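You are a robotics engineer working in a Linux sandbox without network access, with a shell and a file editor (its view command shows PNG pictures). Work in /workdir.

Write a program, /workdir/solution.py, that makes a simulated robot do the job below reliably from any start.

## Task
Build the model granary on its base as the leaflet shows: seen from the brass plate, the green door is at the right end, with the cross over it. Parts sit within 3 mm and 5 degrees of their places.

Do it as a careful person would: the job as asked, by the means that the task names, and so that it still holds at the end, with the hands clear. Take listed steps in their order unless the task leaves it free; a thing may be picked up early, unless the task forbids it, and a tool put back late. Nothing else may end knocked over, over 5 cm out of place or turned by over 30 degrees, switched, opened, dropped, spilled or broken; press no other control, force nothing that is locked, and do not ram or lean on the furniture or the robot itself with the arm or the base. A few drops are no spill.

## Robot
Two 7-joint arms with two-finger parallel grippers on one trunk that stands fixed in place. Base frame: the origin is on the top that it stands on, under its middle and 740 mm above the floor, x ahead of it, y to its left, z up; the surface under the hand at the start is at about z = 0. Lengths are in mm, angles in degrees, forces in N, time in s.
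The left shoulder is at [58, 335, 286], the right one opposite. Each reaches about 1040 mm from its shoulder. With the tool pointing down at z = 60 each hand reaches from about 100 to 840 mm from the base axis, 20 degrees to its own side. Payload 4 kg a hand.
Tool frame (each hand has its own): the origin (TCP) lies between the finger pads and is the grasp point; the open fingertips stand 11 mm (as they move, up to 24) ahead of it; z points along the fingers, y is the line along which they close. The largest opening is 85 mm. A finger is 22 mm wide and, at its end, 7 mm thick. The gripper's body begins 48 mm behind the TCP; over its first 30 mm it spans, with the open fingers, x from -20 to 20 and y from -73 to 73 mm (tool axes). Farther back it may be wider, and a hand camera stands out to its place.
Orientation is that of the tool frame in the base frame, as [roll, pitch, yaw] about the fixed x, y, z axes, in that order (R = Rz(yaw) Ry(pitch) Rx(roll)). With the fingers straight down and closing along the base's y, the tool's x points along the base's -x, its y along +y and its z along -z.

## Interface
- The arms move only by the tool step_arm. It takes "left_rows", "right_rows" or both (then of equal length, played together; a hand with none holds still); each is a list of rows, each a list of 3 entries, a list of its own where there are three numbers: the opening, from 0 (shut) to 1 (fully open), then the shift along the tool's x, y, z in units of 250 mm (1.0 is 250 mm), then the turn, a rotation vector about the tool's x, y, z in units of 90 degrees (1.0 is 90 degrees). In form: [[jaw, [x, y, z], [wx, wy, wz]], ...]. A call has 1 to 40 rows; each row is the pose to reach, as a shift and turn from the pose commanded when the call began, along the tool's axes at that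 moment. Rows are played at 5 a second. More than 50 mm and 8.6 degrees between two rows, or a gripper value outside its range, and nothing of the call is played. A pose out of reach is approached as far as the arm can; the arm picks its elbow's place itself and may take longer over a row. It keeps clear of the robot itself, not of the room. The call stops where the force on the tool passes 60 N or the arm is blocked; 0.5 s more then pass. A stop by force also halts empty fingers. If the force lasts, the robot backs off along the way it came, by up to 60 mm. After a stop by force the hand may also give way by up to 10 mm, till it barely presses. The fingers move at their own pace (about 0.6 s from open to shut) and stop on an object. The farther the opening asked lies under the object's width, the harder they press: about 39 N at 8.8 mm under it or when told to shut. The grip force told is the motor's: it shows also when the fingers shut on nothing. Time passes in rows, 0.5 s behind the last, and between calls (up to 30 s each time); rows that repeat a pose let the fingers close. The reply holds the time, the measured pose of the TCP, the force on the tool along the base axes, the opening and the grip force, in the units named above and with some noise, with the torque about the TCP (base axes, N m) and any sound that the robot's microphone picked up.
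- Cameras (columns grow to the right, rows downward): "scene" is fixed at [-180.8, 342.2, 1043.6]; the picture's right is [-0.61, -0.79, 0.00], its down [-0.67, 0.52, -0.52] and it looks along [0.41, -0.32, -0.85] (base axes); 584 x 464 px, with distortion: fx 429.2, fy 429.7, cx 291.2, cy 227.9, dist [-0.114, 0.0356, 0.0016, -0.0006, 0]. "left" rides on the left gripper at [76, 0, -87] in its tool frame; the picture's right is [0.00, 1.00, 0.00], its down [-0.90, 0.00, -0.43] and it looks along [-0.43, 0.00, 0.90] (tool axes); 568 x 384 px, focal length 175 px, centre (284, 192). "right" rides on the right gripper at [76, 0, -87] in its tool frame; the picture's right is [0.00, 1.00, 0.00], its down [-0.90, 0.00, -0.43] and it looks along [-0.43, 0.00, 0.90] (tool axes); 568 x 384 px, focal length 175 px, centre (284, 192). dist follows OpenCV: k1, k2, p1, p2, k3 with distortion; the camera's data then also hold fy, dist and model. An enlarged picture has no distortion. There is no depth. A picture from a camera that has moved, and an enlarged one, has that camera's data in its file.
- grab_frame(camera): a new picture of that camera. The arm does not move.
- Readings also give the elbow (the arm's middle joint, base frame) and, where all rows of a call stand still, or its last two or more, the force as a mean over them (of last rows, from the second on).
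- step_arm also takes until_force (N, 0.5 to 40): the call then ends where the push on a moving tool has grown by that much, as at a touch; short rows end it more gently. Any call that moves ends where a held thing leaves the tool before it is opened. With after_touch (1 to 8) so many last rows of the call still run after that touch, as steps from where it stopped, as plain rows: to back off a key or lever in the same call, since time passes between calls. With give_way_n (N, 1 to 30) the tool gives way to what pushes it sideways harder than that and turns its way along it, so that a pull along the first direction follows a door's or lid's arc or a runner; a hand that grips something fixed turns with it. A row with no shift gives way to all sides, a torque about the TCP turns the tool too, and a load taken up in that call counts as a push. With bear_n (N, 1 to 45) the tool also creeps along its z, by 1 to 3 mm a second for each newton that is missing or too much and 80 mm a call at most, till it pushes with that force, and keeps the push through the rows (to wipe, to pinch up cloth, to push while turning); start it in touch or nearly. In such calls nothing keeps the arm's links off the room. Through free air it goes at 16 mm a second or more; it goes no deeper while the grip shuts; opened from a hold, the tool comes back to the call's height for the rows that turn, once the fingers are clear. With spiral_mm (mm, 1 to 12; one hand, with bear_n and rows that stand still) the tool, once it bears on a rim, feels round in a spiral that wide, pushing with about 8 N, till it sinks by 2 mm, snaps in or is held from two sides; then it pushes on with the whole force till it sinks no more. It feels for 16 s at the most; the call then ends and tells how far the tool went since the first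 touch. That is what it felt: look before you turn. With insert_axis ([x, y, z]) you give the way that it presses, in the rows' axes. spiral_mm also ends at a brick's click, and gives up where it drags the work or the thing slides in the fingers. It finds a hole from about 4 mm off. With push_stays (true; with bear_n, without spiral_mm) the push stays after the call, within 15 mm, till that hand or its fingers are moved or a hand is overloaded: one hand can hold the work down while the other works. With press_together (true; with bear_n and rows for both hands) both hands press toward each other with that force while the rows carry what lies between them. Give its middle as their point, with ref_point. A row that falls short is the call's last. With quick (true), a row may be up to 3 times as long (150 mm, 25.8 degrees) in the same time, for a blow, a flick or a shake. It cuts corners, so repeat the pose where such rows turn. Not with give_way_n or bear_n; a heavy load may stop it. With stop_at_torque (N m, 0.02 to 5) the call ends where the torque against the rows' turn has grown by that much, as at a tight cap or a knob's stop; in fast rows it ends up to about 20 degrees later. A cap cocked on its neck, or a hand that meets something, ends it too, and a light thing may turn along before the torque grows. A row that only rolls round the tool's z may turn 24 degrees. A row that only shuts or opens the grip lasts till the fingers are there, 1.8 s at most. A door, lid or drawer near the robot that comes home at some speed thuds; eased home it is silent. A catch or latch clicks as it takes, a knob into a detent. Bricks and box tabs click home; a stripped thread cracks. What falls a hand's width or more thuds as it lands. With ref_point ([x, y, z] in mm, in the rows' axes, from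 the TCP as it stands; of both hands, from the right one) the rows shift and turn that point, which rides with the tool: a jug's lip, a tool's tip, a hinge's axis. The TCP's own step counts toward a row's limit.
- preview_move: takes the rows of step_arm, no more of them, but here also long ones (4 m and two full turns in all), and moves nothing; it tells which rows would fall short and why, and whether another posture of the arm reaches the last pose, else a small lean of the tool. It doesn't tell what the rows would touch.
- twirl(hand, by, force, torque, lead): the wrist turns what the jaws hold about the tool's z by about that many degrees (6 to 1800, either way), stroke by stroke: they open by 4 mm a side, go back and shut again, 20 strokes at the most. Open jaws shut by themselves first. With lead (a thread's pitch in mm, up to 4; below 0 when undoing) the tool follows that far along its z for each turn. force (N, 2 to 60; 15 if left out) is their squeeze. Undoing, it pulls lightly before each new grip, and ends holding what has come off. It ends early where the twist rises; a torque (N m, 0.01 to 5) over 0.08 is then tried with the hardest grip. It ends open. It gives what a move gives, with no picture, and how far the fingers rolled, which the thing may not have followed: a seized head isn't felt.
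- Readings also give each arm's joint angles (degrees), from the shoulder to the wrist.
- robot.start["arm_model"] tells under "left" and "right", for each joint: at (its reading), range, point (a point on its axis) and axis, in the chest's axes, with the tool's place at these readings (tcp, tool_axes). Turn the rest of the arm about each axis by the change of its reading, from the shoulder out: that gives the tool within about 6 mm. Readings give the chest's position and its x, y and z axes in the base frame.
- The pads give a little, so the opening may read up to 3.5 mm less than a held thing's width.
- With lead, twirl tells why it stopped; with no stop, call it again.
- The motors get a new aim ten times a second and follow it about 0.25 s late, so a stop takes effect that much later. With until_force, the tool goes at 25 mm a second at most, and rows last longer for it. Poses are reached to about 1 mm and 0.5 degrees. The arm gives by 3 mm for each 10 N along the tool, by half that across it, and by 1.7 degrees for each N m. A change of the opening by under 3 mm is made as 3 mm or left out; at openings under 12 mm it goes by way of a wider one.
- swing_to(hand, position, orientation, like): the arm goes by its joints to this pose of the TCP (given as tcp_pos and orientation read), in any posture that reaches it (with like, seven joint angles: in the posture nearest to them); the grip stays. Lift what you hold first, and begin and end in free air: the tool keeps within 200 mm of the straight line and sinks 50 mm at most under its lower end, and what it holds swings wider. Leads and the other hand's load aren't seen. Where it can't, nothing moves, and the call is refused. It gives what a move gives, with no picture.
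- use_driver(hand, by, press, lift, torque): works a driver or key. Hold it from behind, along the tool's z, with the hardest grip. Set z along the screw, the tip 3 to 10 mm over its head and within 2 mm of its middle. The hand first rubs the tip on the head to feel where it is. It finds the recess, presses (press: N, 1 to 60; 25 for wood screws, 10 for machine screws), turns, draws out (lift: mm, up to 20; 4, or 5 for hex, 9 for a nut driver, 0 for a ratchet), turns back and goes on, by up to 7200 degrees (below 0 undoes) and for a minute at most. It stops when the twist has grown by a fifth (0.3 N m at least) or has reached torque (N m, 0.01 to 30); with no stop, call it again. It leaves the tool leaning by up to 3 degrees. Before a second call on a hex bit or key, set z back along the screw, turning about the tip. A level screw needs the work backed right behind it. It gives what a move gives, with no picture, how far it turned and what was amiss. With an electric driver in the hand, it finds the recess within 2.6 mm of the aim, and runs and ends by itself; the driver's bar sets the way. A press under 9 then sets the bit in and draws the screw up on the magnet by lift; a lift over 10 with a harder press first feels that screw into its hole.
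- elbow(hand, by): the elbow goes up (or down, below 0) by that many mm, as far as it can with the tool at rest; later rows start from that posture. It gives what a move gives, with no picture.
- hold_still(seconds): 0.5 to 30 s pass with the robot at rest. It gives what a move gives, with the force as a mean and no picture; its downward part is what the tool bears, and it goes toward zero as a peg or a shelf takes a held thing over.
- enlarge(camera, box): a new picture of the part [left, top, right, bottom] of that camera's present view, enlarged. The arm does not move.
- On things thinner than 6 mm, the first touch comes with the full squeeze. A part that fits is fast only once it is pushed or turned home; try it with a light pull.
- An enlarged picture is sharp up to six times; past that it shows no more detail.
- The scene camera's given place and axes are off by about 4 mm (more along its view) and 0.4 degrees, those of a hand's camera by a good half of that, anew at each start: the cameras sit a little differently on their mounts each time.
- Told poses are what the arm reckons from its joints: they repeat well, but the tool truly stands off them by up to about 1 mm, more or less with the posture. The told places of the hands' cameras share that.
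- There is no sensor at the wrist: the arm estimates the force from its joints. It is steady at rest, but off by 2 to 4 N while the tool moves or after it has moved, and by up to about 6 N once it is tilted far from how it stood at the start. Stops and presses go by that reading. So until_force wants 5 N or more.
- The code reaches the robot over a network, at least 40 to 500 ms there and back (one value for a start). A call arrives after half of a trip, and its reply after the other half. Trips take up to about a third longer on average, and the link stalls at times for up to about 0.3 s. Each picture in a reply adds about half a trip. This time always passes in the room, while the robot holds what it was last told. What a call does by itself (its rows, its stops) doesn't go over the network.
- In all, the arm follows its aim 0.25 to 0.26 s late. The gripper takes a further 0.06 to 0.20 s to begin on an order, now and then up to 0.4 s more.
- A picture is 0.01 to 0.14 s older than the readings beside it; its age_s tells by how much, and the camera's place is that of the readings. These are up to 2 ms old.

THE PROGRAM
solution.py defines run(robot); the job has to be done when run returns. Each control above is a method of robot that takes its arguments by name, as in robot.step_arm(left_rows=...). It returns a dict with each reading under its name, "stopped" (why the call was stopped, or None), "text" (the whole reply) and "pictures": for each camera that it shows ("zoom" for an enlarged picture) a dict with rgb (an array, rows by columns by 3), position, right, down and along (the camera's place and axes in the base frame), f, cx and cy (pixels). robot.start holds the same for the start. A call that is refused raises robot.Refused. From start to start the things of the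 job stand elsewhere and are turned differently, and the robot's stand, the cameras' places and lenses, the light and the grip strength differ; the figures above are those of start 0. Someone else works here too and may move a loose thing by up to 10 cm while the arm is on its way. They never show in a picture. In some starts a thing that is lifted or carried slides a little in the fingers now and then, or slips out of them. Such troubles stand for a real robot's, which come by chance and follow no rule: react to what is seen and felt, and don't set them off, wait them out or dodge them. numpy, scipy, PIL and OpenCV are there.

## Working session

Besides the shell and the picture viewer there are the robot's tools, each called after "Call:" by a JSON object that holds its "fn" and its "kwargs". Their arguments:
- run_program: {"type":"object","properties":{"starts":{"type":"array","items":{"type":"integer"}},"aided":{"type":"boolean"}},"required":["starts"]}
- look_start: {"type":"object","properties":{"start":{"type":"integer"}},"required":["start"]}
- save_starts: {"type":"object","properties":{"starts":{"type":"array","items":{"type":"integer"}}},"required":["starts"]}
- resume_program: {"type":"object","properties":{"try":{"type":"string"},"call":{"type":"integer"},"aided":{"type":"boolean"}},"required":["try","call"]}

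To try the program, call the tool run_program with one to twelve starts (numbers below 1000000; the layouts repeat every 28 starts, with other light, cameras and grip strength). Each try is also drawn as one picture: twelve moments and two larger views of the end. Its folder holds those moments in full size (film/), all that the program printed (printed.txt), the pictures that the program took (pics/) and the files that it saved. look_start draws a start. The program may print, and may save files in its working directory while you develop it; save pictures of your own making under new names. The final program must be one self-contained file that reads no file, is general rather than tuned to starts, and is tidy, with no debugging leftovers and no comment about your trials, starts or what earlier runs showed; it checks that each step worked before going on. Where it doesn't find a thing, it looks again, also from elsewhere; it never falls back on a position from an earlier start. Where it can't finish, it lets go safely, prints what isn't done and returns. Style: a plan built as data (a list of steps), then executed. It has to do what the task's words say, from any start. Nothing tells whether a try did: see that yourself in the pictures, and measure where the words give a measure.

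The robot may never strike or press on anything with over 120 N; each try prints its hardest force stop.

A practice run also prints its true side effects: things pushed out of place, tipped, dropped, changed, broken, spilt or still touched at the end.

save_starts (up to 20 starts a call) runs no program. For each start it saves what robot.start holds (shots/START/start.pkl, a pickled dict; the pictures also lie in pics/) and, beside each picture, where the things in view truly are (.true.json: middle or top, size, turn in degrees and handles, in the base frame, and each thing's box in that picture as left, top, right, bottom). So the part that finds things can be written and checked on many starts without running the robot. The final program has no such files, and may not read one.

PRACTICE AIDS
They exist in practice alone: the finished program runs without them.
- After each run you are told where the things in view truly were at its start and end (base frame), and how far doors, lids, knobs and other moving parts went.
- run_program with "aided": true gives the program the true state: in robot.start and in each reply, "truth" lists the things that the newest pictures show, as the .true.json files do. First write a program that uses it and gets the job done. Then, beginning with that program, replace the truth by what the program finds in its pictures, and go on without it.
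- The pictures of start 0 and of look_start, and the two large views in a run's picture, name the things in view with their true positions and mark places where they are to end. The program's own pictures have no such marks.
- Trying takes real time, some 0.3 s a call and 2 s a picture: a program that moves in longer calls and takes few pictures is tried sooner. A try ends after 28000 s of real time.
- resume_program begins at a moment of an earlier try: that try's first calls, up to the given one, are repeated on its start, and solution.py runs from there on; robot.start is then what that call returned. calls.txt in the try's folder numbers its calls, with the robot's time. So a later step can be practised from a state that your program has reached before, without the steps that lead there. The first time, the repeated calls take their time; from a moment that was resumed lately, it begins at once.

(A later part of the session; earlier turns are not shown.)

```bash
cd /workdir; cat src/d_fit.py src/e_table.py src/f_arm.py
```

```text
# ---------------------------------------------------------------- pictures and fitting shapes to them

class View:
    """A picture with its camera's pose (x right, y down, z ahead) and whatever of the robot is in the way."""

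    def __init__(self, picture, mount=np.eye(4), screens=()):
        self.rgb, self.focus = picture["rgb"], picture["f"]
        self.centre = np.array([picture["cx"], picture["cy"]]) - 0.5
        self.size = np.array(self.rgb.shape[1::-1])
        self.lens = np.array([[self.focus, 0.0, self.centre[0]], [0.0, self.focus, self.centre[1]], [0.0, 0.0, 1.0]])
        if "dist" in picture:
            self.rgb = cv2.undistort(self.rgb, self.lens, np.array(picture["dist"]))
        self.told = shift(*picture["position"])
        self.told[:3, :3] = Rotation.from_matrix(np.column_stack([picture[key] for key in ("right", "down", "along")])).as_matrix()
        self.remount(mount)
        self.screens = list(screens)
        self.tint = self.paints = self._smooth = None

    def remount(self, mount):
        self.pose = self.told @ mount
        self.eye = self.pose[:3, 3]

    def project(self, points):
        local = (points - self.eye) @ self.pose[:3, :3]
        return self.centre + self.focus * local[..., :2] / np.maximum(local[..., 2:], 1e-3)

    def shows(self, pixels, margin=0):
        return ((pixels >= margin) & (pixels <= self.size - 1 - margin)).all(-1)

    def silhouette(self, bodies):
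        """The pixels that the bodies cover."""
        mask = np.zeros(self.size[::-1], np.uint8)
        for shape, pose in bodies:
            middle = (carry(pose, shape.centre) - self.eye) @ self.pose[:3, :3]
            slack = shape.radius * np.hypot(self.focus, self.size.max() + np.abs(self.centre).max())
            if np.any(np.abs(self.focus * middle[:2] + (self.centre - self.size / 2) * middle[2]) > self.size / 2 * middle[2] + slack):
                continue
            for solid in shape.solids:
                ends = carry(pose, solid.edges[:, :2])
                depth = (ends - self.eye) @ self.pose[:3, 2] - 15.0
                ends, depth = ends[depth.max(1) > 0], depth[depth.max(1) > 0]
                if len(ends):
                    behind = np.minimum(depth, 0.0) / np.minimum(depth - depth[:, ::-1], -1e-9)
                    pixels = self.project(ends + behind[..., None] * (ends[:, ::-1] - ends)).reshape(-1, 2)
                    cv2.fillConvexPoly(mask, cv2.convexHull(np.round(pixels * 4).astype(np.int32)), 1, shift=2)
        return mask > 0

    def colours(self, pixels):
        if self._smooth is None:
            self._smooth = cv2.GaussianBlur(self.rgb.astype(np.uint16) * 256, (0, 0), 0.7)
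        flat = pixels.reshape(len(pixels), -1, 2).astype(np.float32)
        found = cv2.remap(self._smooth, flat, None, cv2.INTER_LINEAR, borderMode=cv2.BORDER_REPLICATE)
        return found.reshape(pixels.shape[:-1] + (3,)) / np.float32(256.0)


Trace = namedtuple("Trace", "points pixels normals levers contrast scale")
Fit = namedtuple("Fit", "pose support count")


def edge_points(body, view, others, pitch):
    """Points on those edges of a body that the view shows, and the stretch of edge that each stands for."""
    shape, pose = body
    ends, normals = carry(pose, shape.edges[:, :2]), shape.edges[:, 2:] @ pose[:3, :3].T
    facing = np.einsum("ekj,ej->ek", normals, unit(view.eye - ends.mean(1)))
    sharp = np.einsum("ej,ej->e", normals[:, 0], normals[:, 1])
    sharp = (sharp < 0.8) | (sharp > 0.99999)
    ends = ends[(facing.max(1) > 0.08) & sharp | (facing.max(1) > 0) & (facing.min(1) <= 0) & ~sharp]
    ends = ends[((ends - view.eye) @ view.pose[:3, 2] > 20).all(1)]
    lengths = np.linalg.norm(np.diff(view.project(ends), axis=1)[:, 0], axis=1)
    counts = np.where(lengths > 1.0, np.clip(np.round(lengths / pitch), 1, 300), 0).astype(int)
    edge = np.repeat(np.arange(len(ends)), counts)
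    stretch = (ends[edge, 1] - ends[edge, 0]) / counts[edge, None]
    points = ends[edge, 0] + stretch * (np.arange(len(edge)) - (np.cumsum(counts) - counts)[edge] + 0.5)[:, None]
    keep = view.shows(view.project(points), 3)
    keep[keep] = ~hidden(view.eye, points[keep], [body, *others, *view.screens])
    return points[keep], stretch[keep]


def trace(body, view, others, reach, pitch):
    """The contrast across a body's edges, out to reach pixels, and how a move of the body shifts each edge."""
    points, stretch = edge_points(body, view, others, pitch)
    if not len(points):
        return None
    pixels = view.project(points)
    along = view.project(points + stretch / 2) - view.project(points - stretch / 2)
    normals = unit(along) @ np.array([[0.0, 1.0], [-1.0, 0.0]])
    across = np.arange(-reach - 1, reach + 2)[:, None, None] * normals[:, None, None]
    strips = pixels[:, None, None] + across + np.linspace(-0.4, 0.4, 5)[:, None] * along[:, None, None]
    profile = view.colours(strips).mean(2)
    contrast = np.linalg.norm(profile[:, 2:] - profile[:, :-2], axis=2) / (0.02 * profile[:, 1:-1].mean(2) + 2.0)
    pull = np.stack([((view.project(points + 0.01 * axis) - pixels) * normals).sum(1) / 0.01 for axis in np.eye(3)], 1)
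    levers = np.hstack([pull, np.radians(np.cross(points - body.pose[:3, 3], pull))])
    return Trace(points, pixels, normals, levers, contrast, np.linalg.norm(pull, axis=1))


def traces(body, views, others, reach, pitch=7.0):
    found = [one for one in (trace(body, view, others, reach, pitch) for view in views) if one]
    return Trace(*map(np.concatenate, zip(*found))) if found else None


def edginess(contrast):
    """From 0 for grain to 1 for a plain edge."""
    return contrast ** 2 / (contrast ** 2 + 9.0)


def nearest_edges(found):
    """For each point, the offset in pixels of the edge that suits it best, and how plain that edge is."""
    contrast = found.contrast
    reach = contrast.shape[1] // 2
    before, middle, after = contrast[:, :-2], contrast[:, 1:-1], contrast[:, 2:]
    offsets = np.arange(1 - reach, reach)
    merit = np.where((middle >= before) & (middle > after), edginess(middle), 0.0)
    rows, best = np.arange(len(merit)), (merit * np.exp(-(offsets / reach) ** 2 * 1.5)).argmax(1)
    before, middle, after = before[rows, best], middle[rows, best], after[rows, best]
    fraction = np.clip((after - before) / np.maximum(2 * (2 * middle - before - after), 1e-6), -0.5, 0.5)
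    return offsets[best] + fraction, merit[rows, best]


def search(body, views, others, axes):
    """The best pose within the moves spanned by the columns of axes, by random trials on a blurred edge score."""
    dice = np.random.default_rng(0)
    pose = body.pose
    for share in (1.0, 0.35):
        probe = traces(Body(body.shape, pose), views, others, 1, 14.0)
        if probe is None:
            break
        reach = int(np.clip(np.percentile(np.abs(probe.levers @ axes).sum(1), 80) * share, 4, 90))
        found = traces(Body(body.shape, pose), views, others, reach, max(7.0, len(probe.points) / 25.0))
        merit = edginess(found.contrast)
        merit = merit * (found.contrast >= ndimage.maximum_filter1d(found.contrast, 3, axis=1))
        merit = ndimage.maximum_filter1d(merit, 1 + 2 * (reach // 20), axis=1)
        merit = np.pad(ndimage.gaussian_filter1d(merit, 0.6 + reach / 25, axis=1), ((0, 0), (1, 1)))
        levers = (found.levers @ axes).astype(np.float32)
        rows = np.arange(len(merit)) * merit.shape[1]
        trials = dice.uniform(-share, share, (4000, axes.shape[1]))
        trials[0] = 0.0
        for spread in (0.12, 0.05, 0.02, 0.0):
            places = np.clip(trials.astype(np.float32) @ levers.T + (reach + 1.5), 0, 2 * reach + 2).astype(int)
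            scores = merit.ravel()[places + rows].mean(1) * (1.0 - 0.05 * (trials ** 2).mean(1))
            best = trials[np.argsort(-scores)[:20]]
            trials = np.vstack([best, best.repeat(40, 0) + dice.normal(0, spread * share, (800, axes.shape[1]))])
        pose = nudge(pose, axes @ best[0])
    return pose


def solve(levers, offsets, merit, strayed, tolerance):
    """The step that takes up most of the offsets, heeding neither stray ones nor moves that they leave open."""
    step = np.zeros(len(strayed))
    for _ in range(6):
        weighted = levers.T * merit / (1.0 + ((offsets - levers @ step) / tolerance) ** 2) ** 2 / 4.0
        step = np.linalg.solve(weighted @ levers + np.eye(len(step)), weighted @ offsets - strayed)
    return step


def settle(body, views, others, axes, prior):
    """The pose that lays the body's edges on the nearest ones in the views, staying loosely near the prior."""
    pose, support, count = body.pose, 0.0, 0
    for reach in (6, 4, 3):
        found = traces(Body(body.shape, pose), views, others, reach)
        if found is None:
            return Fit(pose, 0.0, 0)
        offsets, merit = nearest_edges(found)
        levers = found.levers @ axes
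        strayed = np.linalg.lstsq(axes, offset(prior, pose), rcond=None)[0]
        step = solve(levers, offsets, merit, strayed, reach / 4)
        pose = nudge(pose, axes @ step)
        support, count = np.mean(merit * np.exp(-((offsets - levers @ step) / 1.5) ** 2)), len(merit)
    return Fit(pose, support, count)


def freedom(slack, frame=np.eye(4)):
    """Moves of the given sizes along and about a frame's axes, as columns; a size of zero leaves one out."""
    return (np.kron(np.eye(2), frame[:3, :3]) * slack)[:, np.array(slack) > 0]


def fit(body, views, others, wide, fine):
    """Search for a body within the wide moves, then settle it with the fine ones."""
    pose = body.pose if wide is None else search(body, views, others, wide)
    return settle(Body(body.shape, pose), views, others, fine, body.pose)


def calibrate(views, bodies):
    """How one camera sits on its mount, from its views of bodies that stand on the table."""
    poses, mount = [body.pose for body in bodies], np.zeros(6)
    sliding = freedom((4.0, 4.0, 0.0, 0.0, 0.0, 2.0))
    slack = np.array([3.0, 3.0, 5.0, 0.3, 0.3, 0.3])
    for reach in (18, 14, 12, 10, 8, 6, 5, 4, 3, 3):
        for view in views:
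            view.remount(nudge(np.eye(4), mount))
        placed = [Body(body.shape, pose) for body, pose in zip(bodies, poses)]
        levers, offsets, merits = [np.zeros((0, 6 + 3 * len(bodies)))], [[]], [[]]
        for view, (k, body) in itertools.product(views, enumerate(placed)):
            found = trace(body, view, placed[:k] + placed[k + 1:], reach, 14.0)
            if found:
                pull, rows = found.levers[:, :3], np.zeros((len(found.points), levers[0].shape[1]))
                rows[:, :6] = -np.hstack([pull, np.radians(np.cross(found.points - view.eye, pull))]) @ freedom(slack, view.pose)
                rows[:, 6 + 3 * k:9 + 3 * k] = found.levers @ sliding
                for collected, values in zip((levers, offsets, merits), (rows, *nearest_edges(found))):
                    collected.append(values)
        strayed = np.concatenate([mount / slack, np.zeros(3 * len(bodies))])
        step = solve(*map(np.concatenate, (levers, offsets, merits)), strayed, reach / 4)
        mount = mount + step[:6] * slack
        poses = [nudge(pose, sliding @ move) for pose, move in zip(poses, step[6:].reshape(-1, 3))]
    return nudge(np.eye(4), mount)


# ---------------------------------------------------------------- the table top

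class Grid:
    """Square cells over a part of the table, as the pixels of a map: x along its rows, y down its columns."""

    def __init__(self, low, high, cell):
        self.low, self.cell = np.array(low, float), cell
        self.size = tuple(int(count) for count in np.ceil((np.array(high) - low) / cell))
        self.points = np.stack(np.meshgrid(*map(np.arange, self.size)), -1) * cell + self.low

    def rectify(self, view, image, level):
        """The view's image laid on the plane at that height; zero where it shows nothing."""
        plane = np.array([[self.cell, 0, self.low[0]], [0, self.cell, self.low[1]], [0, 0, level], [0, 0, 1]])
        mapping = view.lens @ inverse(view.pose)[:3] @ plane
        flat = cv2.warpPerspective(image, mapping, self.size, flags=cv2.INTER_LINEAR | cv2.WARP_INVERSE_MAP)
        if (oblong(*self.size, 1.0, *np.divide(self.size, 2)) @ mapping[2]).min() < 0.0:
            flat[np.less.outer(mapping[2, 1] * np.arange(self.size[1]), -mapping[2, 0] * np.arange(self.size[0]) - mapping[2, 2])] = 0
        return flat


def tints(view):
    """How much greener than red, and than blue, each pixel is."""
    logs = np.log(cv2.GaussianBlur(view.rgb.astype(np.float32), (0, 0), 0.8) + 6.0)
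    return logs[..., 1] - logs[..., 0], logs[..., 1] - logs[..., 2]


def table_tint(views):
    """The tints of the green table top in one camera's views."""
    red, blue = np.concatenate([np.reshape(tints(view), (2, -1))[:, ::7].copy() for view in views], axis=1)
    counts, bounds = np.histogram(red, 40, (0.1, 0.5))
    green = np.abs(red - bounds[ndimage.gaussian_filter1d(counts, 2.0, mode="constant").argmax()]) < 0.05
    return np.median(red[green]), np.median(blue[green])


def table_outline(views):
    """The corners of the rectangle round all the table top that the views show."""
    grid = Grid((-1000, -1600), (1800, 1600), 8.0)
    green = np.zeros(grid.size[::-1], bool)
    for view in views:
        mask = ndimage.binary_opening(tints(view)[0] > table_tint([view])[0] - 0.09, iterations=2)
        green |= grid.rectify(view, mask.astype(np.float32), 0.0) > 0.5
    labels, count = ndimage.label(ndimage.binary_closing(ndimage.binary_opening(green, iterations=2), iterations=5))
    if not count:
        raise Trouble("the table is not in view")
    points = grid.points[labels == 1 + np.bincount(labels.ravel())[1:].argmax()]
    return cv2.boxPoints(cv2.minAreaRect(points.astype(np.float32))).astype(float)


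# ---------------------------------------------------------------- one arm

UPPER_ARM, FOREARM, FULL_REACH = 421.0, 314.5, 728.0


def between(start, end, step):
    """Poses along the straight way from one pose to another, the last included."""
    move = offset(start, end)
    count = int(max(1, np.ceil(np.linalg.norm(move[:3]) / step), np.ceil(np.linalg.norm(move[3:]) / 7.0)))
    return [nudge(start, move * k / count) for k in range(1, count + 1)]


class Arm:
    """Moves one hand, and takes its pictures."""

    def __init__(self, robot, name):
        self.robot, self.name = robot, name
        model = robot.start["arm_model"][name]
        self.shoulder = np.array([*model["point"][0][:2], model["point"][1][2]]) + robot.start["chest position"]
        self.side = np.sign(self.shoulder[1])
        self.column = Shape([loft(*(circle(98, z, *self.shoulder[:2], 12) for z in (0, 335)))])
        self.mount = np.eye(4)
        self.tint = self.load = self.held = self.grasp = None
        self.shunned = []
        self.read(robot.start)
        self.aim, self.jaw = self.pose, min(self.width, OPENING)
        self.lens = inverse(self.pose) @ View(robot.start["pictures"][name]).told

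    def read(self, reply):
        self.pose = shift(*reply[self.name + "_tcp_pos"])
        self.pose[:3, :3] = Rotation.from_euler("xyz", reply[self.name + "_orientation"], degrees=True).as_matrix()
        self.width = reply[self.name + "_gripper_width"]
        self.squeeze = reply[self.name + "_finger_force"]
        self.force = np.array(reply[self.name + "_ft_force"])
        self.joints = np.array(reply[self.name + "_joint angles"])
        self.elbow = np.array(reply[self.name + "_elbow"])

    def rows(self, poses):
        rows, spin = [], np.zeros(3)
        for pose in poses:
            move = offset(np.eye(4), inverse(self.aim) @ pose)
            spin = min((move[3:] + 360.0 * k * unit(move[3:]) for k in (0, -1, 1)), key=lambda s: np.linalg.norm(s - spin))
            rows.append([self.jaw / OPENING, (move[:3] / 250).tolist(), (spin / 90).tolist()])
        return {self.name + "_rows": rows}

    def can_follow(self, poses):
        """Whether the robot's own preview finds the poses in reach and clear of itself."""
        try:
            reply = self.robot.preview_move(**self.rows(poses))
        except self.robot.Refused:
            return False
        return not any("short" in key for key in reply)

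    def follow(self, poses, **options):
        """Play the poses as rows; returns why the arm stopped early, if it did."""
        while poses:
            count = next((k for k, pose in enumerate(poses[:40]) if apart(self.aim, pose)[1] > 120.0), 40)
            part, poses = poses[:count], poses[count:]
            reply = self.robot.step_arm(**self.rows(part), **options)
            self.read(reply)
            distance, angle = apart(self.pose, part[-1])
            stopped = reply["stopped"] or ("fell short" if distance > 4.0 or angle > 2.0 else None)
            self.aim = self.pose if stopped or options.get("bear_n") else part[-1]
            self.watch_load(stopped)
            if stopped:
                return stopped
        return None

    def watch_load(self, stopped):
        """Keep up with where the held part is, and notice if it has gone."""
        if self.load:
            part = self.load
            part.pose = self.pose @ self.held
            if self.width < self.grasp.width - 4.0 or "left the tool" in (stopped or ""):
                self.load = None
                raise Lost(part, "slipped out of the fingers")

    def move(self, goal, step=40.0, **options):
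        return self.follow(between(self.aim, goal, step), **options)

    def home_in(self, goal, step=8.0):
        """Move to a pose, and take up what the readings then show to be left."""
        for _ in range(5):
            self.move(goal, step)
            error = offset(self.pose, goal)
            if np.abs(error[:2] @ self.level_axes()).max() < 0.55 and np.abs(error[3:]).max() < 0.45:
                return
            self.aim = self.pose

    def level_axes(self):
        """The line of closing and the one across it, on the table's plane."""
        return turn(z=bearing(self.pose[:, 1]))[:2, :2]

    def set_jaw(self, width):
        self.jaw = float(np.clip(width, 0.0, OPENING))
        self.follow([self.aim])

    def untwist(self):
        """Bring the elbow back over the line from shoulder to wrist; the tool ends where it began."""
        like = self.joints.copy()
        like[0], like[2] = -self.side * bearing(carry(self.aim, -WRIST * UP) - self.shoulder), 0.0
        angles = Rotation.from_matrix(self.aim[:3, :3]).as_euler("xyz", degrees=True)
        try:
            reply = self.robot.swing_to(hand=self.name, position=self.aim[:3, 3].tolist(), orientation=angles.tolist(), like=like.tolist())
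        except self.robot.Refused:
            return
        self.read(reply)
        self.aim = self.pose if reply["stopped"] else self.aim
        self.watch_load(reply["stopped"])

    def polar(self, pose):
        """A pose about the shoulder: radius, azimuth, height, the tool's lean (two) and its spin from mid range."""
        reach = pose[:2, 3] - self.shoulder[:2]
        local = turn(z=-bearing(reach)) @ pose
        axis = np.cross(-UP, local[:3, 2])
        lean = unit(axis) * np.degrees(np.arctan2(np.linalg.norm(axis), -local[2, 2]))
        spin = bearing((turn(*-lean) @ local)[:3, 0])
        return np.array([np.linalg.norm(reach), bearing(reach), pose[2, 3], lean[0], lean[1], spin])

    def cartesian(self, polar):
        radius, azimuth, height, lean_x, lean_y, spin = polar
        foot = shift(*self.shoulder[:2]) @ turn(z=azimuth) @ shift(radius, 0.0, height)
        return foot @ turn(lean_x, lean_y) @ turn(z=spin + 180.0) @ DOWN

    def polar_now(self):
        polar = self.polar(self.aim)
        wound = -self.side * (self.joints[6] + self.joints[4] * np.cos(np.radians(self.joints[5])))
        polar[5] = wound + wrap(polar[5] - wound)
        return polar

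    def arc(self, start, end):
        """Poses from one polar pose to another, the last included."""
        change = end - start
        length = np.linalg.norm([change[0], np.radians(change[1]) * max(start[0], end[0]), change[2]])
        angle = np.linalg.norm(change[3:5]) + abs(change[5] + change[1]) + 0.3 * abs(change[1])
        count = int(np.ceil(max(length / 42.0, angle / 7.5)))
        return [self.cartesian(start + change * k / count) for k in range(1, count + 1)]

    def raised(self, polar, height):
        """The polar pose at another height, drawn in as far as the arm's reach asks."""
        polar = np.array([polar[0], polar[1], height, *polar[3:]])
        while polar[0] > 400.0 and np.linalg.norm(carry(self.cartesian(polar), -WRIST * UP) - self.shoulder) > FULL_REACH - 3.0:
            polar[0] -= 5.0
        return polar

    def postures(self, poses):
        """For tool poses: how awkward the best posture is (0 is easy, infinite is none), and where its elbow lies."""
        poses = np.asarray(poses)[:, None]
        tool = poses[..., :3, 2]
        reach = poses[..., :3, 3] - WRIST * tool - self.shoulder
        span = np.linalg.norm(reach, axis=-1, keepdims=True)
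        ahead = reach / span
        side = unit(np.cross(UP, ahead))
        out = np.minimum((span ** 2 + UPPER_ARM ** 2 - FOREARM ** 2) / (2 * span), UPPER_ARM - 0.1)
        swivel = np.radians(np.arange(-60.0, 61.0, 10.0))[:, None]
        elbow = out * ahead + np.sqrt(UPPER_ARM ** 2 - out ** 2) * (np.cos(swivel) * np.cross(ahead, side) + np.sin(swivel) * side)
        fore = unit(reach - elbow)
        hinge, wrist = unit(np.cross(elbow, fore)), unit(np.cross(fore, tool))
        cosines = [(hinge * wrist).sum(-1), (fore * tool).sum(-1), -(wrist * poses[..., :3, 1]).sum(-1)]
        roll, bend, spin = np.degrees(np.arccos(np.clip(cosines, -1, 1)))
        span = span[..., 0]
        cost = (swivel[:, 0] / 1.2) ** 2 + (roll / 120.0) ** 2
        for excess in ((20.0 - bend) / 15.0, (bend - 100.0) / 12.0, (spin - 135.0) / 25.0, (span - 700.0) / 28.0, (275.0 - span) / 23.0):
            cost += np.maximum(excess, 0.0) ** 2
        cost[(roll > 160.0) | (bend > 113.0) | (spin > 168.0) | (span < 252.0) | (span > FULL_REACH)] = np.inf
        return cost.min(1), self.shoulder + elbow[np.arange(len(cost)), cost.argmin(1)]

    def links(self, pose, elbow):
        """The arm from the table to the wrist."""
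        pieces = [self.column.corners, strut(self.shoulder, elbow, 120), strut(elbow, carry(pose, -WRIST * UP), 110)]
        return Body(Shape(pieces), np.eye(4))

    def hand(self, pose, width):
        """The gripper at a pose, with what it holds."""
        bodies = [Body(shape, pose) for shape in gripper(width)]
        return bodies + ([Body(self.load.shape, pose @ self.held)] if self.load else [])

    def view_from(self, pose):
        """A blank view with the tool at a pose, to tell what it would show."""
        axes = dict(zip(("right", "down", "along", "position"), (pose @ self.lens)[:3].T))
        blank = dict(axes, rgb=np.zeros((384, 568, 3), np.uint8), f=175.3, cx=284.0, cy=192.0)
        return View(blank, self.mount, self.hand(pose, self.width))

    def enlarge(self, box_):
        reply = self.robot.enlarge(camera=self.name, box=[float(side) for side in box_])
        view = View(reply["pictures"]["zoom"], self.mount)
        self.pose = view.told @ inverse(self.lens)
        view.screens = self.hand(self.pose, self.width)
        view.tint = self.tint
        return view

    def photograph(self, points):
        """A picture enlarged as far as it can be with the points in it."""
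        whole = self.view_from(self.pose)
        pixels = np.clip(whole.project(points), 0, whole.size)
        half = whole.size / 2 * np.clip((np.ptp(pixels, axis=0) / whole.size).max(), 1 / 6, 1.0)
        middle = np.clip((pixels.min(0) + pixels.max(0)) / 2, half, whole.size - half)
        return self.enlarge([*(middle - half), *(middle + half)])
```

```bash
cd /workdir; cat src/g_find.py src/h_cell.py
```

```text
# ---------------------------------------------------------------- finding things on the table

LEVELS = (3.0, 9.0, 15.0, 27.0, 43.0, 56.0, 68.0)
PAINTS = ("table", "red", "wood", "grey")


def paints(view):
    """For each pixel, how much it looks like each of PAINTS, from 0 to 100."""
    if view.paints is None:
        red, blue = np.subtract(tints(view), np.reshape(view.tint, (2, 1, 1)), dtype=np.float32)
        table, brick = np.clip((red + 0.17) / 0.1, 0, 1), np.clip((-0.47 - red) / 0.12, 0, 1)
        wood = np.clip(blue / 0.1, 0, 1) * (1 - table - brick)
        view.paints = np.round(100 * np.dstack([table, brick, wood, 1 - table - brick - wood])).astype(np.uint8)
    return view.paints


def unexplained(view, known, table):
    """The view's paints, with nothing said where it looks past the table or at a known body."""
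    covered = ndimage.binary_dilation(view.silhouette([*known, *view.screens]), iterations=3)
    return paints(view) * (view.silhouette([table]) & ~covered)[..., None]


def evidence(images, views, grid):
    """For each of PAINTS, level and cell: how well the views agree that there is such paint, up to 40."""
    maps = np.empty((len(PAINTS), len(LEVELS), *grid.size[::-1]), np.int8)
    for k, level in enumerate(LEVELS):
        seen = np.zeros((*grid.size[::-1], len(PAINTS)), np.uint16)
        for view, image in zip(views, images):
            seen += grid.rectify(view, image, level)
        table, red, wood, grey = np.moveaxis(seen, -1, 0) / (seen.sum(-1, dtype=np.float32) + 70.0)
        maps[:, k] = 40 * np.array([np.minimum(2.5 * table, 1.0), red - 3 * table, wood + 0.5 * (grey + red) - 3 * table, grey + 0.3 * wood - 3 * table])
    return maps


def template(kind, rest):
    """Probes in and closely round a resting thing, as rows of x, y, level, paint and weight."""
    things = [(kind, rest)] + [(part, rest @ place) for part, place in kind.cargo]
    corners = np.vstack([carry(pose, part.shape.corners) for part, pose in things])
    dice = np.random.default_rng(0)
    levels = dice.integers(0, np.searchsorted(LEVELS, corners[:, 2].max()), 8000)
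    points = np.column_stack([dice.uniform(corners.min(0)[:2] - 10, corners.max(0)[:2] + 10, (8000, 2)), np.take(LEVELS, levels)])
    distances = np.array([part.shape.distance(carry(inverse(pose), points)) for part, pose in things])
    paint = np.take([PAINTS.index(part.paint) for part, _ in things], distances.argmin(0))
    outside = np.min([part.shape.distance(carry(inverse(pose), points - drop * UP))
                      for part, pose in things for drop in (-20, -10, 0, 10, 20)], axis=0)
    inside, halo = np.flatnonzero(distances.min(0) < -0.7)[:130], np.flatnonzero((outside > 3.5) & (outside < 10))[:110]
    return np.vstack([np.column_stack([points[inside, :2], levels[inside], paint[inside], np.full(len(inside), 0.6 / len(inside))]),
                      np.column_stack([points[halo, :2], levels[halo], 0 * halo, np.full(len(halo), 0.4 / len(halo))])])


def likely_poses(kind, rest, maps, grid, count):
    """The places where the evidence suits a thing that rests in this way, the best first."""
    probes = template(kind, rest)
    middle = probes[probes[:, 3] > 0, :2].mean(0)
    probes[:, :2] -= middle
    extent = np.abs(probes[:, :2]).max()
    pad = int(1.5 * extent / grid.cell) + 6
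    padded = np.pad(maps, ((0, 0), (0, 0), (pad, pad), (pad, pad)))
    layers = np.ravel_multi_index((probes[:, 3].astype(int), probes[:, 2].astype(int), pad, pad), padded.shape)

    def scores(cells, yaw):
        steps = np.round(carry(turn(z=yaw), probes[:, :3])[:, :2] / grid.cell).astype(int)
        starts = cells @ [1, padded.shape[3]]
        return sum(padded.ravel()[starts + step] * weight for step, weight in zip(layers + steps @ [1, padded.shape[3]], probes[:, 4] / 40))

    stride = 1 if extent < 60 else 3
    used = np.unique(probes[probes[:, 3] > 0, 2]).astype(int)
    cells = np.argwhere(maps[1:, used, ::stride, ::stride].max((0, 1)) > 12)[:, ::-1] * stride
    span = 360.0 / len(kind.symmetries) if rest[2, 2] > 0.99 else 360.0
    yaws = np.arange(0.0, span, 15.0 if extent < 60 else 5.0)
    table = np.array([scores(cells, yaw) for yaw in yaws])
    found = []
    while len(found) < count and table.size and table.max() > 0.3:
        k, cell = np.unravel_index(table.argmax(), table.shape)
        found.append(shift(*(grid.low + cells[cell] * grid.cell)) @ turn(z=yaws[k]) @ shift(*-middle) @ rest)
        table[:, np.linalg.norm(cells - cells[cell], axis=1) * grid.cell < max(18.0, extent / 2)] = 0.0
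    return found


def likeness(body, views, images):
    """How well a body's silhouette covers one unexplained patch in the views: 1 for a perfect match."""
    hit = missed = 0.0
    for view, image in zip(views, images):
        pixels = view.project(carry(body.pose, body.shape.corners))
        if view.shows(pixels).any():
            low, high = np.maximum(pixels.min(0) - 8, 0).astype(int), (pixels.max(0) + 9).astype(int)
            window = np.s_[low[1]:high[1], low[0]:high[0]]
            inside, table, thing = view.silhouette([body])[window], image[window][..., 0] / 100, image[window][..., 1:].sum(-1) / 100
            core = ndimage.binary_erosion(inside)
            ring = ndimage.binary_dilation(inside, iterations=6) & ~ndimage.binary_dilation(inside, iterations=2)
            hit += thing[inside].sum()
            missed += 3 * table[core].sum() + 1.5 * thing[ring].sum()
    return hit / (hit + missed + 100.0)


def overlap(body, others):
    """Whether a body reaches well into one of the others."""
    points = carry(body.pose, body.shape.skin(5.0))
    return any(min(clearance(points, [other], 0.0), clearance(carry(other.pose, other.shape.skin(5.0)), [body], 0.0))
               < -2.0 - 0.04 * body.shape.radius for other in others)


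def recognise(wanted, views, known, table, least):
    """Those of the wanted kinds of thing that the views show beside the known bodies, at least so plainly."""
    grid = Grid(table.shape.corners.min(0)[:2], table.shape.corners.max(0)[:2], 2.5)
    images = [unexplained(view, known, table) for view in views]
    maps = evidence(images, views, grid)
    guesses = []
    for kind in dict.fromkeys(wanted):
        for rest in kind.rests:
            upright = rest is kind.rests[0]
            wide = ((4, 4, 0, 0, 0, 20) if kind.small else (12, 12, 0, 0, 0, 5)) if upright else (6, 6, 3, 15, 15, 15)
            fine = (4, 4, 0, 0, 0, 10 if kind.small else 3) if upright else (3, 3, 3, 10, 10, 10)
            for pose in likely_poses(kind, rest, maps, grid, 2 + upright * wanted.count(kind)):
                near = [view for view in views if view.shows(view.project(carry(pose, kind.shape.corners))).any()]
                cargo = [Body(part.shape, pose @ place) for part, place in kind.cargo]
                found = fit(Body(kind.shape, pose), near, known + cargo, freedom(wide), freedom(fine))
                quality = found.support * likeness(Body(kind.shape, found.pose), views, images) - 0.05 * (not upright)
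                if quality > least:
                    guesses.append((quality, kind, found.pose))
    wanted, accepted = list(wanted), []
    for _, kind, pose in sorted(guesses, key=lambda guess: -guess[0]):
        if kind in wanted and not overlap(Body(kind.shape, pose), known + [thing.body for thing in accepted]):
            wanted.remove(kind)
            accepted.append(Thing(kind, pose))
    return accepted


def panel_contrast(panel, pose, views, bodies):
    """How much a panel's tint stands out from the face round it, and how many pixels of it tell so."""
    normal = pose[:3, :3] @ panel.normal
    inner, outer = (carry(pose, points) for points in (panel.inner, panel.outer))
    contrast = area = 0.0
    for view in views:
        sight = view.eye - inner.mean(0)
        seen = [points[view.shows(view.project(points), 2) & ~hidden(view.eye, points, bodies + view.screens)] for points in (inner, outer)]
        if unit(sight) @ normal > 0.2 and min(map(len, seen)) > 4:
            logs = [np.log(view.colours(view.project(points)) + 6.0) for points in seen]
            pixels = panel.area * len(seen[0]) / len(inner) * (unit(sight) @ normal) * view.focus ** 2 / (sight @ sight)
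            contrast += pixels * (np.median(logs[0], axis=0) - np.median(logs[1], axis=0)) @ panel.hue
            area += pixels
    return contrast / (area + 1e-9), area


# ---------------------------------------------------------------- the table with both arms over it

LARGE = (BASE, ROOF, FLOOR, WALL_RACK, LEAFLET, TRAY, GABLE_RACK)
SMALL = (PILLAR,) * 6 + (CAPSTONE,) * 6 + (CROSS, PINNACLE)
SURVEY_HEIGHT = 335.0

Obstacles = namedtuple("Obstacles", "bodies cloud tall")


class Cell:
    """Knows where things are, and moves the arms between them."""

    def __init__(self, robot):
        self.arms = [Arm(robot, name) for name in ("left", "right")]
        self.things = []
        self.corners = table_outline([View(picture) for picture in robot.start["pictures"].values()])
        self.top = Body(Shape([np.array([[x, y, z] for x, y in self.corners for z in (-1.0, 0.0)])]), np.eye(4))
        middles = (self.corners + np.roll(self.corners, 1, 0)) / 2
        self.outward = unit(middles - self.corners.mean(0))
        self.rims = (middles * self.outward).sum(1)
        half_widths = np.linalg.norm(middles - self.corners.mean(0), axis=1)
        self.long_sides = half_widths < half_widths.mean()
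        self.set_bounds(self.long_sides & (self.rims > 200.0))

    def set_bounds(self, walls):
        """Keep the arms inside those of the table's edges where a wall may stand, and near its ends."""
        self.bounds = self.rims + np.where(walls, -25.0, np.where(self.long_sides, 400.0, 55.0))
        self.rests = {}
        for arm in self.arms:
            poses = [arm.cartesian([290.0, arm.side * azimuth, 350.0, 0.0, 0.0, 0.0]) for azimuth in range(70, -31, -10)]
            self.rests[arm] = next((pose for pose in poses if self.within_bounds(carry(pose, gripper(OPENING)[1].corners), 15.0)), poses[-1])

    def within_bounds(self, points, margin=0.0):
        return (points[..., :2] @ self.outward.T + margin < self.bounds).all()

    def on_table(self, points, margin=0.0):
        return (points[..., :2] @ self.outward.T + margin < self.rims).all(-1)

    def other(self, arm):
        return self.arms[1 - self.arms.index(arm)]

    def bodies(self, *without):
        return [Body(MAST, np.eye(4))] + [thing.body for thing in self.things if thing not in without and not thing.lost]

    def obstacles(self, arm, *without, now=False):
        """What an arm must keep off, the other one being at rest or where it is now."""
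        other = self.other(arm)
        rest = other.aim if now else self.rests[other]
        idle = [other.links(rest, other.postures([rest])[1][0]), Body(gripper(OPENING)[1], rest), Body(CAMERA_CASE, rest)]
        bodies = self.bodies(arm.load, *without) + idle + [Body(arm.column, np.eye(4))]
        cloud = np.vstack([carry(pose, shape.skin(5.0 if shape.radius < 160 else 14.0)) for shape, pose in bodies])
        return Obstacles(bodies, cloud[cloud[:, 2] > 1.0], [body for body in bodies[:-1] if body.shape.radius > 160])

    def room(self, arm, pose, hand, obstacles, enough):
        """How near the hand comes to the obstacles, up to enough; below zero if the arm cannot be there."""
        (strain,), (elbow,) = arm.postures([pose])
        forearm = np.linspace(elbow, carry(pose, -WRIST * UP), 5)
        hand = hand + [Body(CAMERA_CASE, pose)]
        corners = np.vstack([carry(body.pose, body.shape.corners) for body in hand])
        if not (np.isfinite(strain) and self.within_bounds(corners) and self.within_bounds(forearm, 40.0)):
            return -1.0
        if clearance(forearm, obstacles.tall, 70.0) < 70.0 or min(lowest(hand[1]), lowest(hand[-1])) < 6.0:
            return -1.0
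        low, high = corners.min(0) - enough, corners.max(0) + enough
        cloud = obstacles.cloud[obstacles.cloud[:, 2] > low[2]]
        least = clearance(cloud[((cloud > low) & (cloud < high)).all(1)], hand, enough)
        return clearance(corners, obstacles.bodies, least) if 0.0 < least < min(enough, 8.0) else least

    def detours(self, arm, start, end):
        """Polar poses to pass on the way: up, in towards the shoulder, round it, out and down; the plainest first."""
        far, top = max(start[0], end[0]), max(start[2], end[2])
        ways = itertools.product((0.0, 35.0, 70.0, 120.0, 180.0, 260.0), [far] + [radius for radius in (520.0, 400.0, 290.0) if radius < far])
        for lift, radius in sorted(ways, key=lambda way: way[0] + 1.2 * (far - way[1])):
            high = [arm.raised(polar, top + lift) for polar in (start, end)]
            yield [high[0], *(np.array([min(polar[0], radius), *polar[1:]]) for polar in high), high[1]]
        dice = np.random.default_rng(0)
        for _ in range(120):
            high = [arm.raised(polar, max(polar[2], dice.choice([0.0, polar[2] + 35.0, polar[2] + 100.0, 320.0]))) for polar in (start, end)]
            via = arm.raised([dice.uniform(190.0, 480.0), 0.0, 0.0, 0.0, 0.0, dice.choice([0.0, start[5], end[5]])], dice.uniform(130.0, 380.0))
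            yield [high[0], *(np.array([via[0], polar[1] + dice.normal(0.0, 15.0), *via[2:]]) for polar in (start, end)), high[1]]

    def routes(self, arm, goal):
        """Free ways to a pose, as lists of poses; those that keep well clear of everything come first."""
        start, end = arm.polar_now(), arm.polar(goal)
        obstacles = self.obstacles(arm, now=True)

        @functools.cache
        def room(*polar):
            pose = arm.cartesian(polar)
            hand = arm.hand(pose, arm.width)
            return min(*map(lowest, hand), self.room(arm, pose, hand, obstacles, 22.0))

        def clear(poses, margin):
            for polar in (arm.polar(pose).round(3) for pose in poses[len(poses) // 2::-1] + poses[len(poses) // 2:]):
                needs = [room(*one) - 3.0 + 0.06 * max(apart(arm.cartesian(one), arm.cartesian(polar))[0] - 60.0, 0.0) for one in (start, end)]
                if room(*polar) < min(margin, *needs):
                    return False
            return True

        for margin, count in ((22.0, 24), (10.0, None)):
            for vias in itertools.islice(self.detours(arm, start, end), count):
                legs = [arm.arc(a, b) for a, b in itertools.pairwise([start, *vias, end])]
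                if all(clear(leg, margin) for leg in legs):
                    yield [pose for leg in legs for pose in leg + leg[-1:]][:-1]

    def pass_along(self, arm, path):
        """Follow a path stretch by stretch, keeping the elbow from straying; tells whether it got to the end."""
        obstacles = self.obstacles(arm, now=True)
        for start in range(0, len(path), 12):
            if arm.follow(path[start:start + 12]):
                return False
            if abs(arm.joints[2]) > 35.0 and self.room(arm, arm.aim, arm.hand(arm.aim, arm.width), obstacles, 30.0) >= 30.0:
                arm.untwist()
        return True

    def follow_route(self, arm, goal, onward):
        """Take the first route that the robot can follow, also on to the onward poses; tells whether it got there."""
        for path in itertools.islice(self.routes(arm, goal), 8):
            if not path or arm.can_follow(path[::-max(2, len(path) // 18)][::-1] + onward):
                if self.pass_along(arm, path):
                    return True
                arm.move(shift(z=30.0) @ arm.aim)
                break
        return False

    def travel(self, arm, goal, *onward):
        self.park(self.other(arm))
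        if not self.follow_route(arm, goal, list(onward)):
            if next(self.routes(arm, goal), None) is not None:
                self.park(arm)
            if not self.follow_route(arm, goal, list(onward)):
                arm.shunned.append(goal)
                raise Trouble(f"the {arm.name} arm finds no way to {goal[:3, 3].round()}")

    def at_rest(self, arm):
        return max(apart(arm.aim, self.rests[arm])) < 5.0

    def park(self, arm):
        if not (self.at_rest(arm) or any(self.follow_route(arm, self.rests[arm], []) for _ in range(2))):
            raise Trouble(f"the {arm.name} arm finds no way back")

    def stations(self, points, count):
        """Arms and poses, clear above everything, from which the points are all seen from several sides."""
        choices = []
        for arm in self.arms:
            obstacles = self.obstacles(arm)
            rings = ((270.0, 12.0), (300.0, -5.0), (430.0, 0.0), (580.0, 0.0), (760.0, -25.0))
            for (radius, lean), azimuth, spin in itertools.product(rings, range(-75, 106, 20), (0.0, -80.0, 80.0)):
                pose = arm.cartesian([radius, arm.side * azimuth, SURVEY_HEIGHT, 0.0, lean, spin])
                if pose[1, 3] * arm.side > -60.0 and pose[0, 3] > 0.0:
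                    view = arm.view_from(pose)
                    pixels, steepness = view.project(points), -unit(points - view.eye)[:, 2]
                    seen = view.shows(pixels, 25) & (pixels[:, 1] < 205)
                    if seen.any() and self.room(arm, pose, view.screens, obstacles, 30.0) >= 30.0:
                        seen &= ~hidden(view.eye, points, obstacles.tall + [Body(arm.column, np.eye(4))])
                        choices.append((arm, pose, seen * np.clip((steepness - 0.5) / 0.25, 0, 1), view.eye))
        sights, eyes = (np.array([choice[k] for choice in choices]) for k in (2, 3))
        chosen, covered, fresh = [], np.zeros(len(points)), np.ones(len(choices))
        for _ in range(min(count, len(choices))):
            best = np.argmax(fresh * (sights @ 0.5 ** covered))
            chosen.append(choices[best][:2])
            covered += sights[best]
            fresh *= np.clip(np.linalg.norm(eyes - eyes[best], axis=1) / 160.0, 0, 1)
        return chosen

    def look_round(self, points, count):
        """Wide pictures of the points from several stations, as lists by arm."""
        views = {arm: [] for arm in self.arms}
        stations = self.stations(points, count)
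        while stations:
            def effort(k):
                arm, pose = stations[k]
                change = (arm.polar(pose) - arm.polar_now()) * [1.0, 8.0, 1.0, 5.0, 5.0, 5.0]
                return np.linalg.norm(change) + 5000.0 * self.at_rest(arm)

            arm, pose = stations.pop(min(range(len(stations)), key=effort))
            try:
                self.travel(arm, pose)
            except Trouble:
                continue
            for half, shown in zip(([0, 20, 284, 212], [284, 20, 568, 212]), (np.less, np.greater)):
                if shown(arm.view_from(pose).project(points)[:, 0], 284).any():
                    views[arm].append(self.screened(arm.enlarge(half)))
        return views

    def spots(self, spacing):
        """Points all over that part of the table which the arms reach."""
        points = Grid(self.corners.min(0), self.corners.max(0), spacing).points.reshape(-1, 2)
        points = np.column_stack([points, np.zeros(len(points))])
        nearest = np.min([np.linalg.norm(points[:, :2] - arm.shoulder[:2], axis=1) for arm in self.arms], axis=0)
        return points[self.on_table(points, 20.0) & (nearest < 1040.0) & (nearest > 60.0) & (points[:, 0] > -40.0)]

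    def screened(self, view):
        """The view, knowing where both arms may be in its way."""
        for arm in self.arms:
            view.screens.append(arm.links(arm.pose, arm.elbow))
            if np.linalg.norm(view.eye - arm.pose[:3, 3]) > 150.0:
                view.screens += arm.hand(arm.pose, arm.width) + [Body(CAMERA_CASE, arm.pose)]
        return view

    def first_survey(self):
        """Look over the whole table with both hands; returns each arm's views."""
        for arm in self.arms:
            start = arm.polar_now()
            high = arm.raised(start, max(start[2], SURVEY_HEIGHT))
            arm.follow(arm.arc(start, high) + arm.arc(high, high * [1, 1, 1, 0, 0, 0]))
            arm.untwist()
        return self.look_round(self.spots(40.0), 15)

    def forget_all(self):
        """Begin with the whole kit, none of it found yet."""
        self.things = [Thing(kind, np.eye(4)) for kind in LARGE + SMALL]
        for carrier in list(self.things):
            for kind, place in carrier.kind.cargo:
                self.things.append(Thing(kind, place))
                self.things[-1].carrier, self.things[-1].sunk = carrier, RACK_DEPTH
            self.mark(carrier, lost=True)

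    def riders(self, thing):
        return [rider for rider in self.things if rider.carrier is thing]

    def mark(self, thing, lost):
        for one in [thing] + self.riders(thing):
            one.lost = lost

    def identify(self, views, kinds, least):
        """Note where the views show lost things of the given kinds."""
        wanted = [thing for thing in self.things if thing.lost and thing.carrier is None and thing.kind in kinds]
        known = self.bodies() + [Body(arm.column, np.eye(4)) for arm in self.arms]
        for found in recognise([thing.kind for thing in wanted], views, known, self.top, least) if wanted else ():
            thing = next(thing for thing in wanted if thing.lost and thing.kind is found.kind)
            halves = [found.pose, found.pose @ turn(z=180.0)]
            self.relocate(thing, min(halves, key=lambda pose: apart(pose, thing.pose)[1]))
            self.mark(thing, lost=False)

    def of_kind(self, kind):
        return [thing for thing in self.things if thing.kind is kind and not thing.lost]

    def identify_all(self, views, small=True):
        for kind in LARGE:
            self.identify(views, [kind], 0.12)
        for least in (0.5, 0.42, 0.34, 0.26, 0.15) * small:
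            self.identify(views, SMALL, least)

    def take_stock(self, by_arm):
        """Calibrate the hand cameras on the large things, then find everything."""
        views = sum(by_arm.values(), [])
        for arm, own in by_arm.items():
            arm.tint = table_tint(own)
            for view in own:
                view.tint = arm.tint
        for small in (False, True):
            self.forget_all()
            self.identify_all(views, small)
            for arm, own in by_arm.items():
                arm.mount = calibrate(own, [thing.body for thing in self.things if thing.kind is not LEAFLET and not thing.lost])
                for view in own:
                    view.remount(arm.mount)

    def with_panel(self, panel, choices, views):
        """Which of the choices, each a thing and a pose for it, has the panel; looks again if the views do not tell."""
        for _ in range(3):
            votes = []
            for thing, pose in choices:
                contrast, pixels = panel_contrast(panel, pose, views, self.bodies(thing))
                votes.append(np.clip(contrast - 0.18, -0.2, 0.2) * min(pixels, 200.0))
            if np.ptp(votes) > 8.0:
                return choices[np.argmax(votes)]
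            ahead = np.vstack([carry(pose, panel.outer + 40.0 * panel.normal) for _, pose in choices])
            views = views + sum(self.look_round(ahead, 5).values(), [])
        raise Trouble(f"the {panel.name} is not to be seen")

    def orient(self, views):
        """Tell the base's front by its plate, the door gable by its door, and the wall's side by the leaflet."""
        for leaflet in self.of_kind(LEAFLET):
            nearness = np.where(self.long_sides, self.rims - self.outward @ leaflet.pose[:2, 3], np.inf)
            self.set_bounds(nearness == nearness.min())
        if not (self.of_kind(BASE) and self.of_kind(GABLE_RACK)):
            raise Trouble("the base or the gables are not to be found")
        base, pose = self.with_panel(BRASS_PLATE, [(base, base.pose @ turn(z=yaw)) for base in self.of_kind(BASE) for yaw in (0, 180)], views)
        base.pose, base.place = pose, np.eye(4)
        gable, _ = self.with_panel(GREEN_DOOR, [(gable, gable.pose) for gable in self.of_kind(PLAIN_GABLE)], views)
        gable.kind, gable.shape = DOOR_GABLE, DOOR_GABLE.shape

    def relocate(self, thing, pose):
        """Note a thing's new pose; whatever it carries goes with it."""
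        for rider in self.riders(thing):
            rider.pose = pose @ inverse(thing.pose) @ rider.pose
        thing.pose = pose

    def review(self, views):
        """Count as lost whatever the views should show plainly and do not."""
        loads = [arm.load for arm in self.arms]
        for thing in self.things:
            if not (thing.lost or thing in loads or thing.kind is LEAFLET):
                found = fit(thing.body, views, self.bodies(thing, *loads), None, freedom((2, 2, 1, 0, 0, 1)))
                if found.count > 25 and found.support < 0.25:
                    thing.carrier = None
                    self.mark(thing, lost=True)

    def search(self, thing):
        """Look for a lost thing, first round where it was and then farther off."""
        self.mark(thing, lost=True)
        spots = self.spots(30.0)
        for radius, count in ((110.0, 4), (250.0, 6), (2000.0, 15)):
            near = np.linalg.norm(spots[:, :2] - thing.pose[:2, 3], axis=1) < radius + thing.shape.radius
            views = sum(self.look_round(spots[near], count).values(), [])
            self.review(views)
            self.identify_all(views)
            if not thing.lost:
                return
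        raise Trouble(f"the {thing.kind.name} is nowhere to be seen")
```

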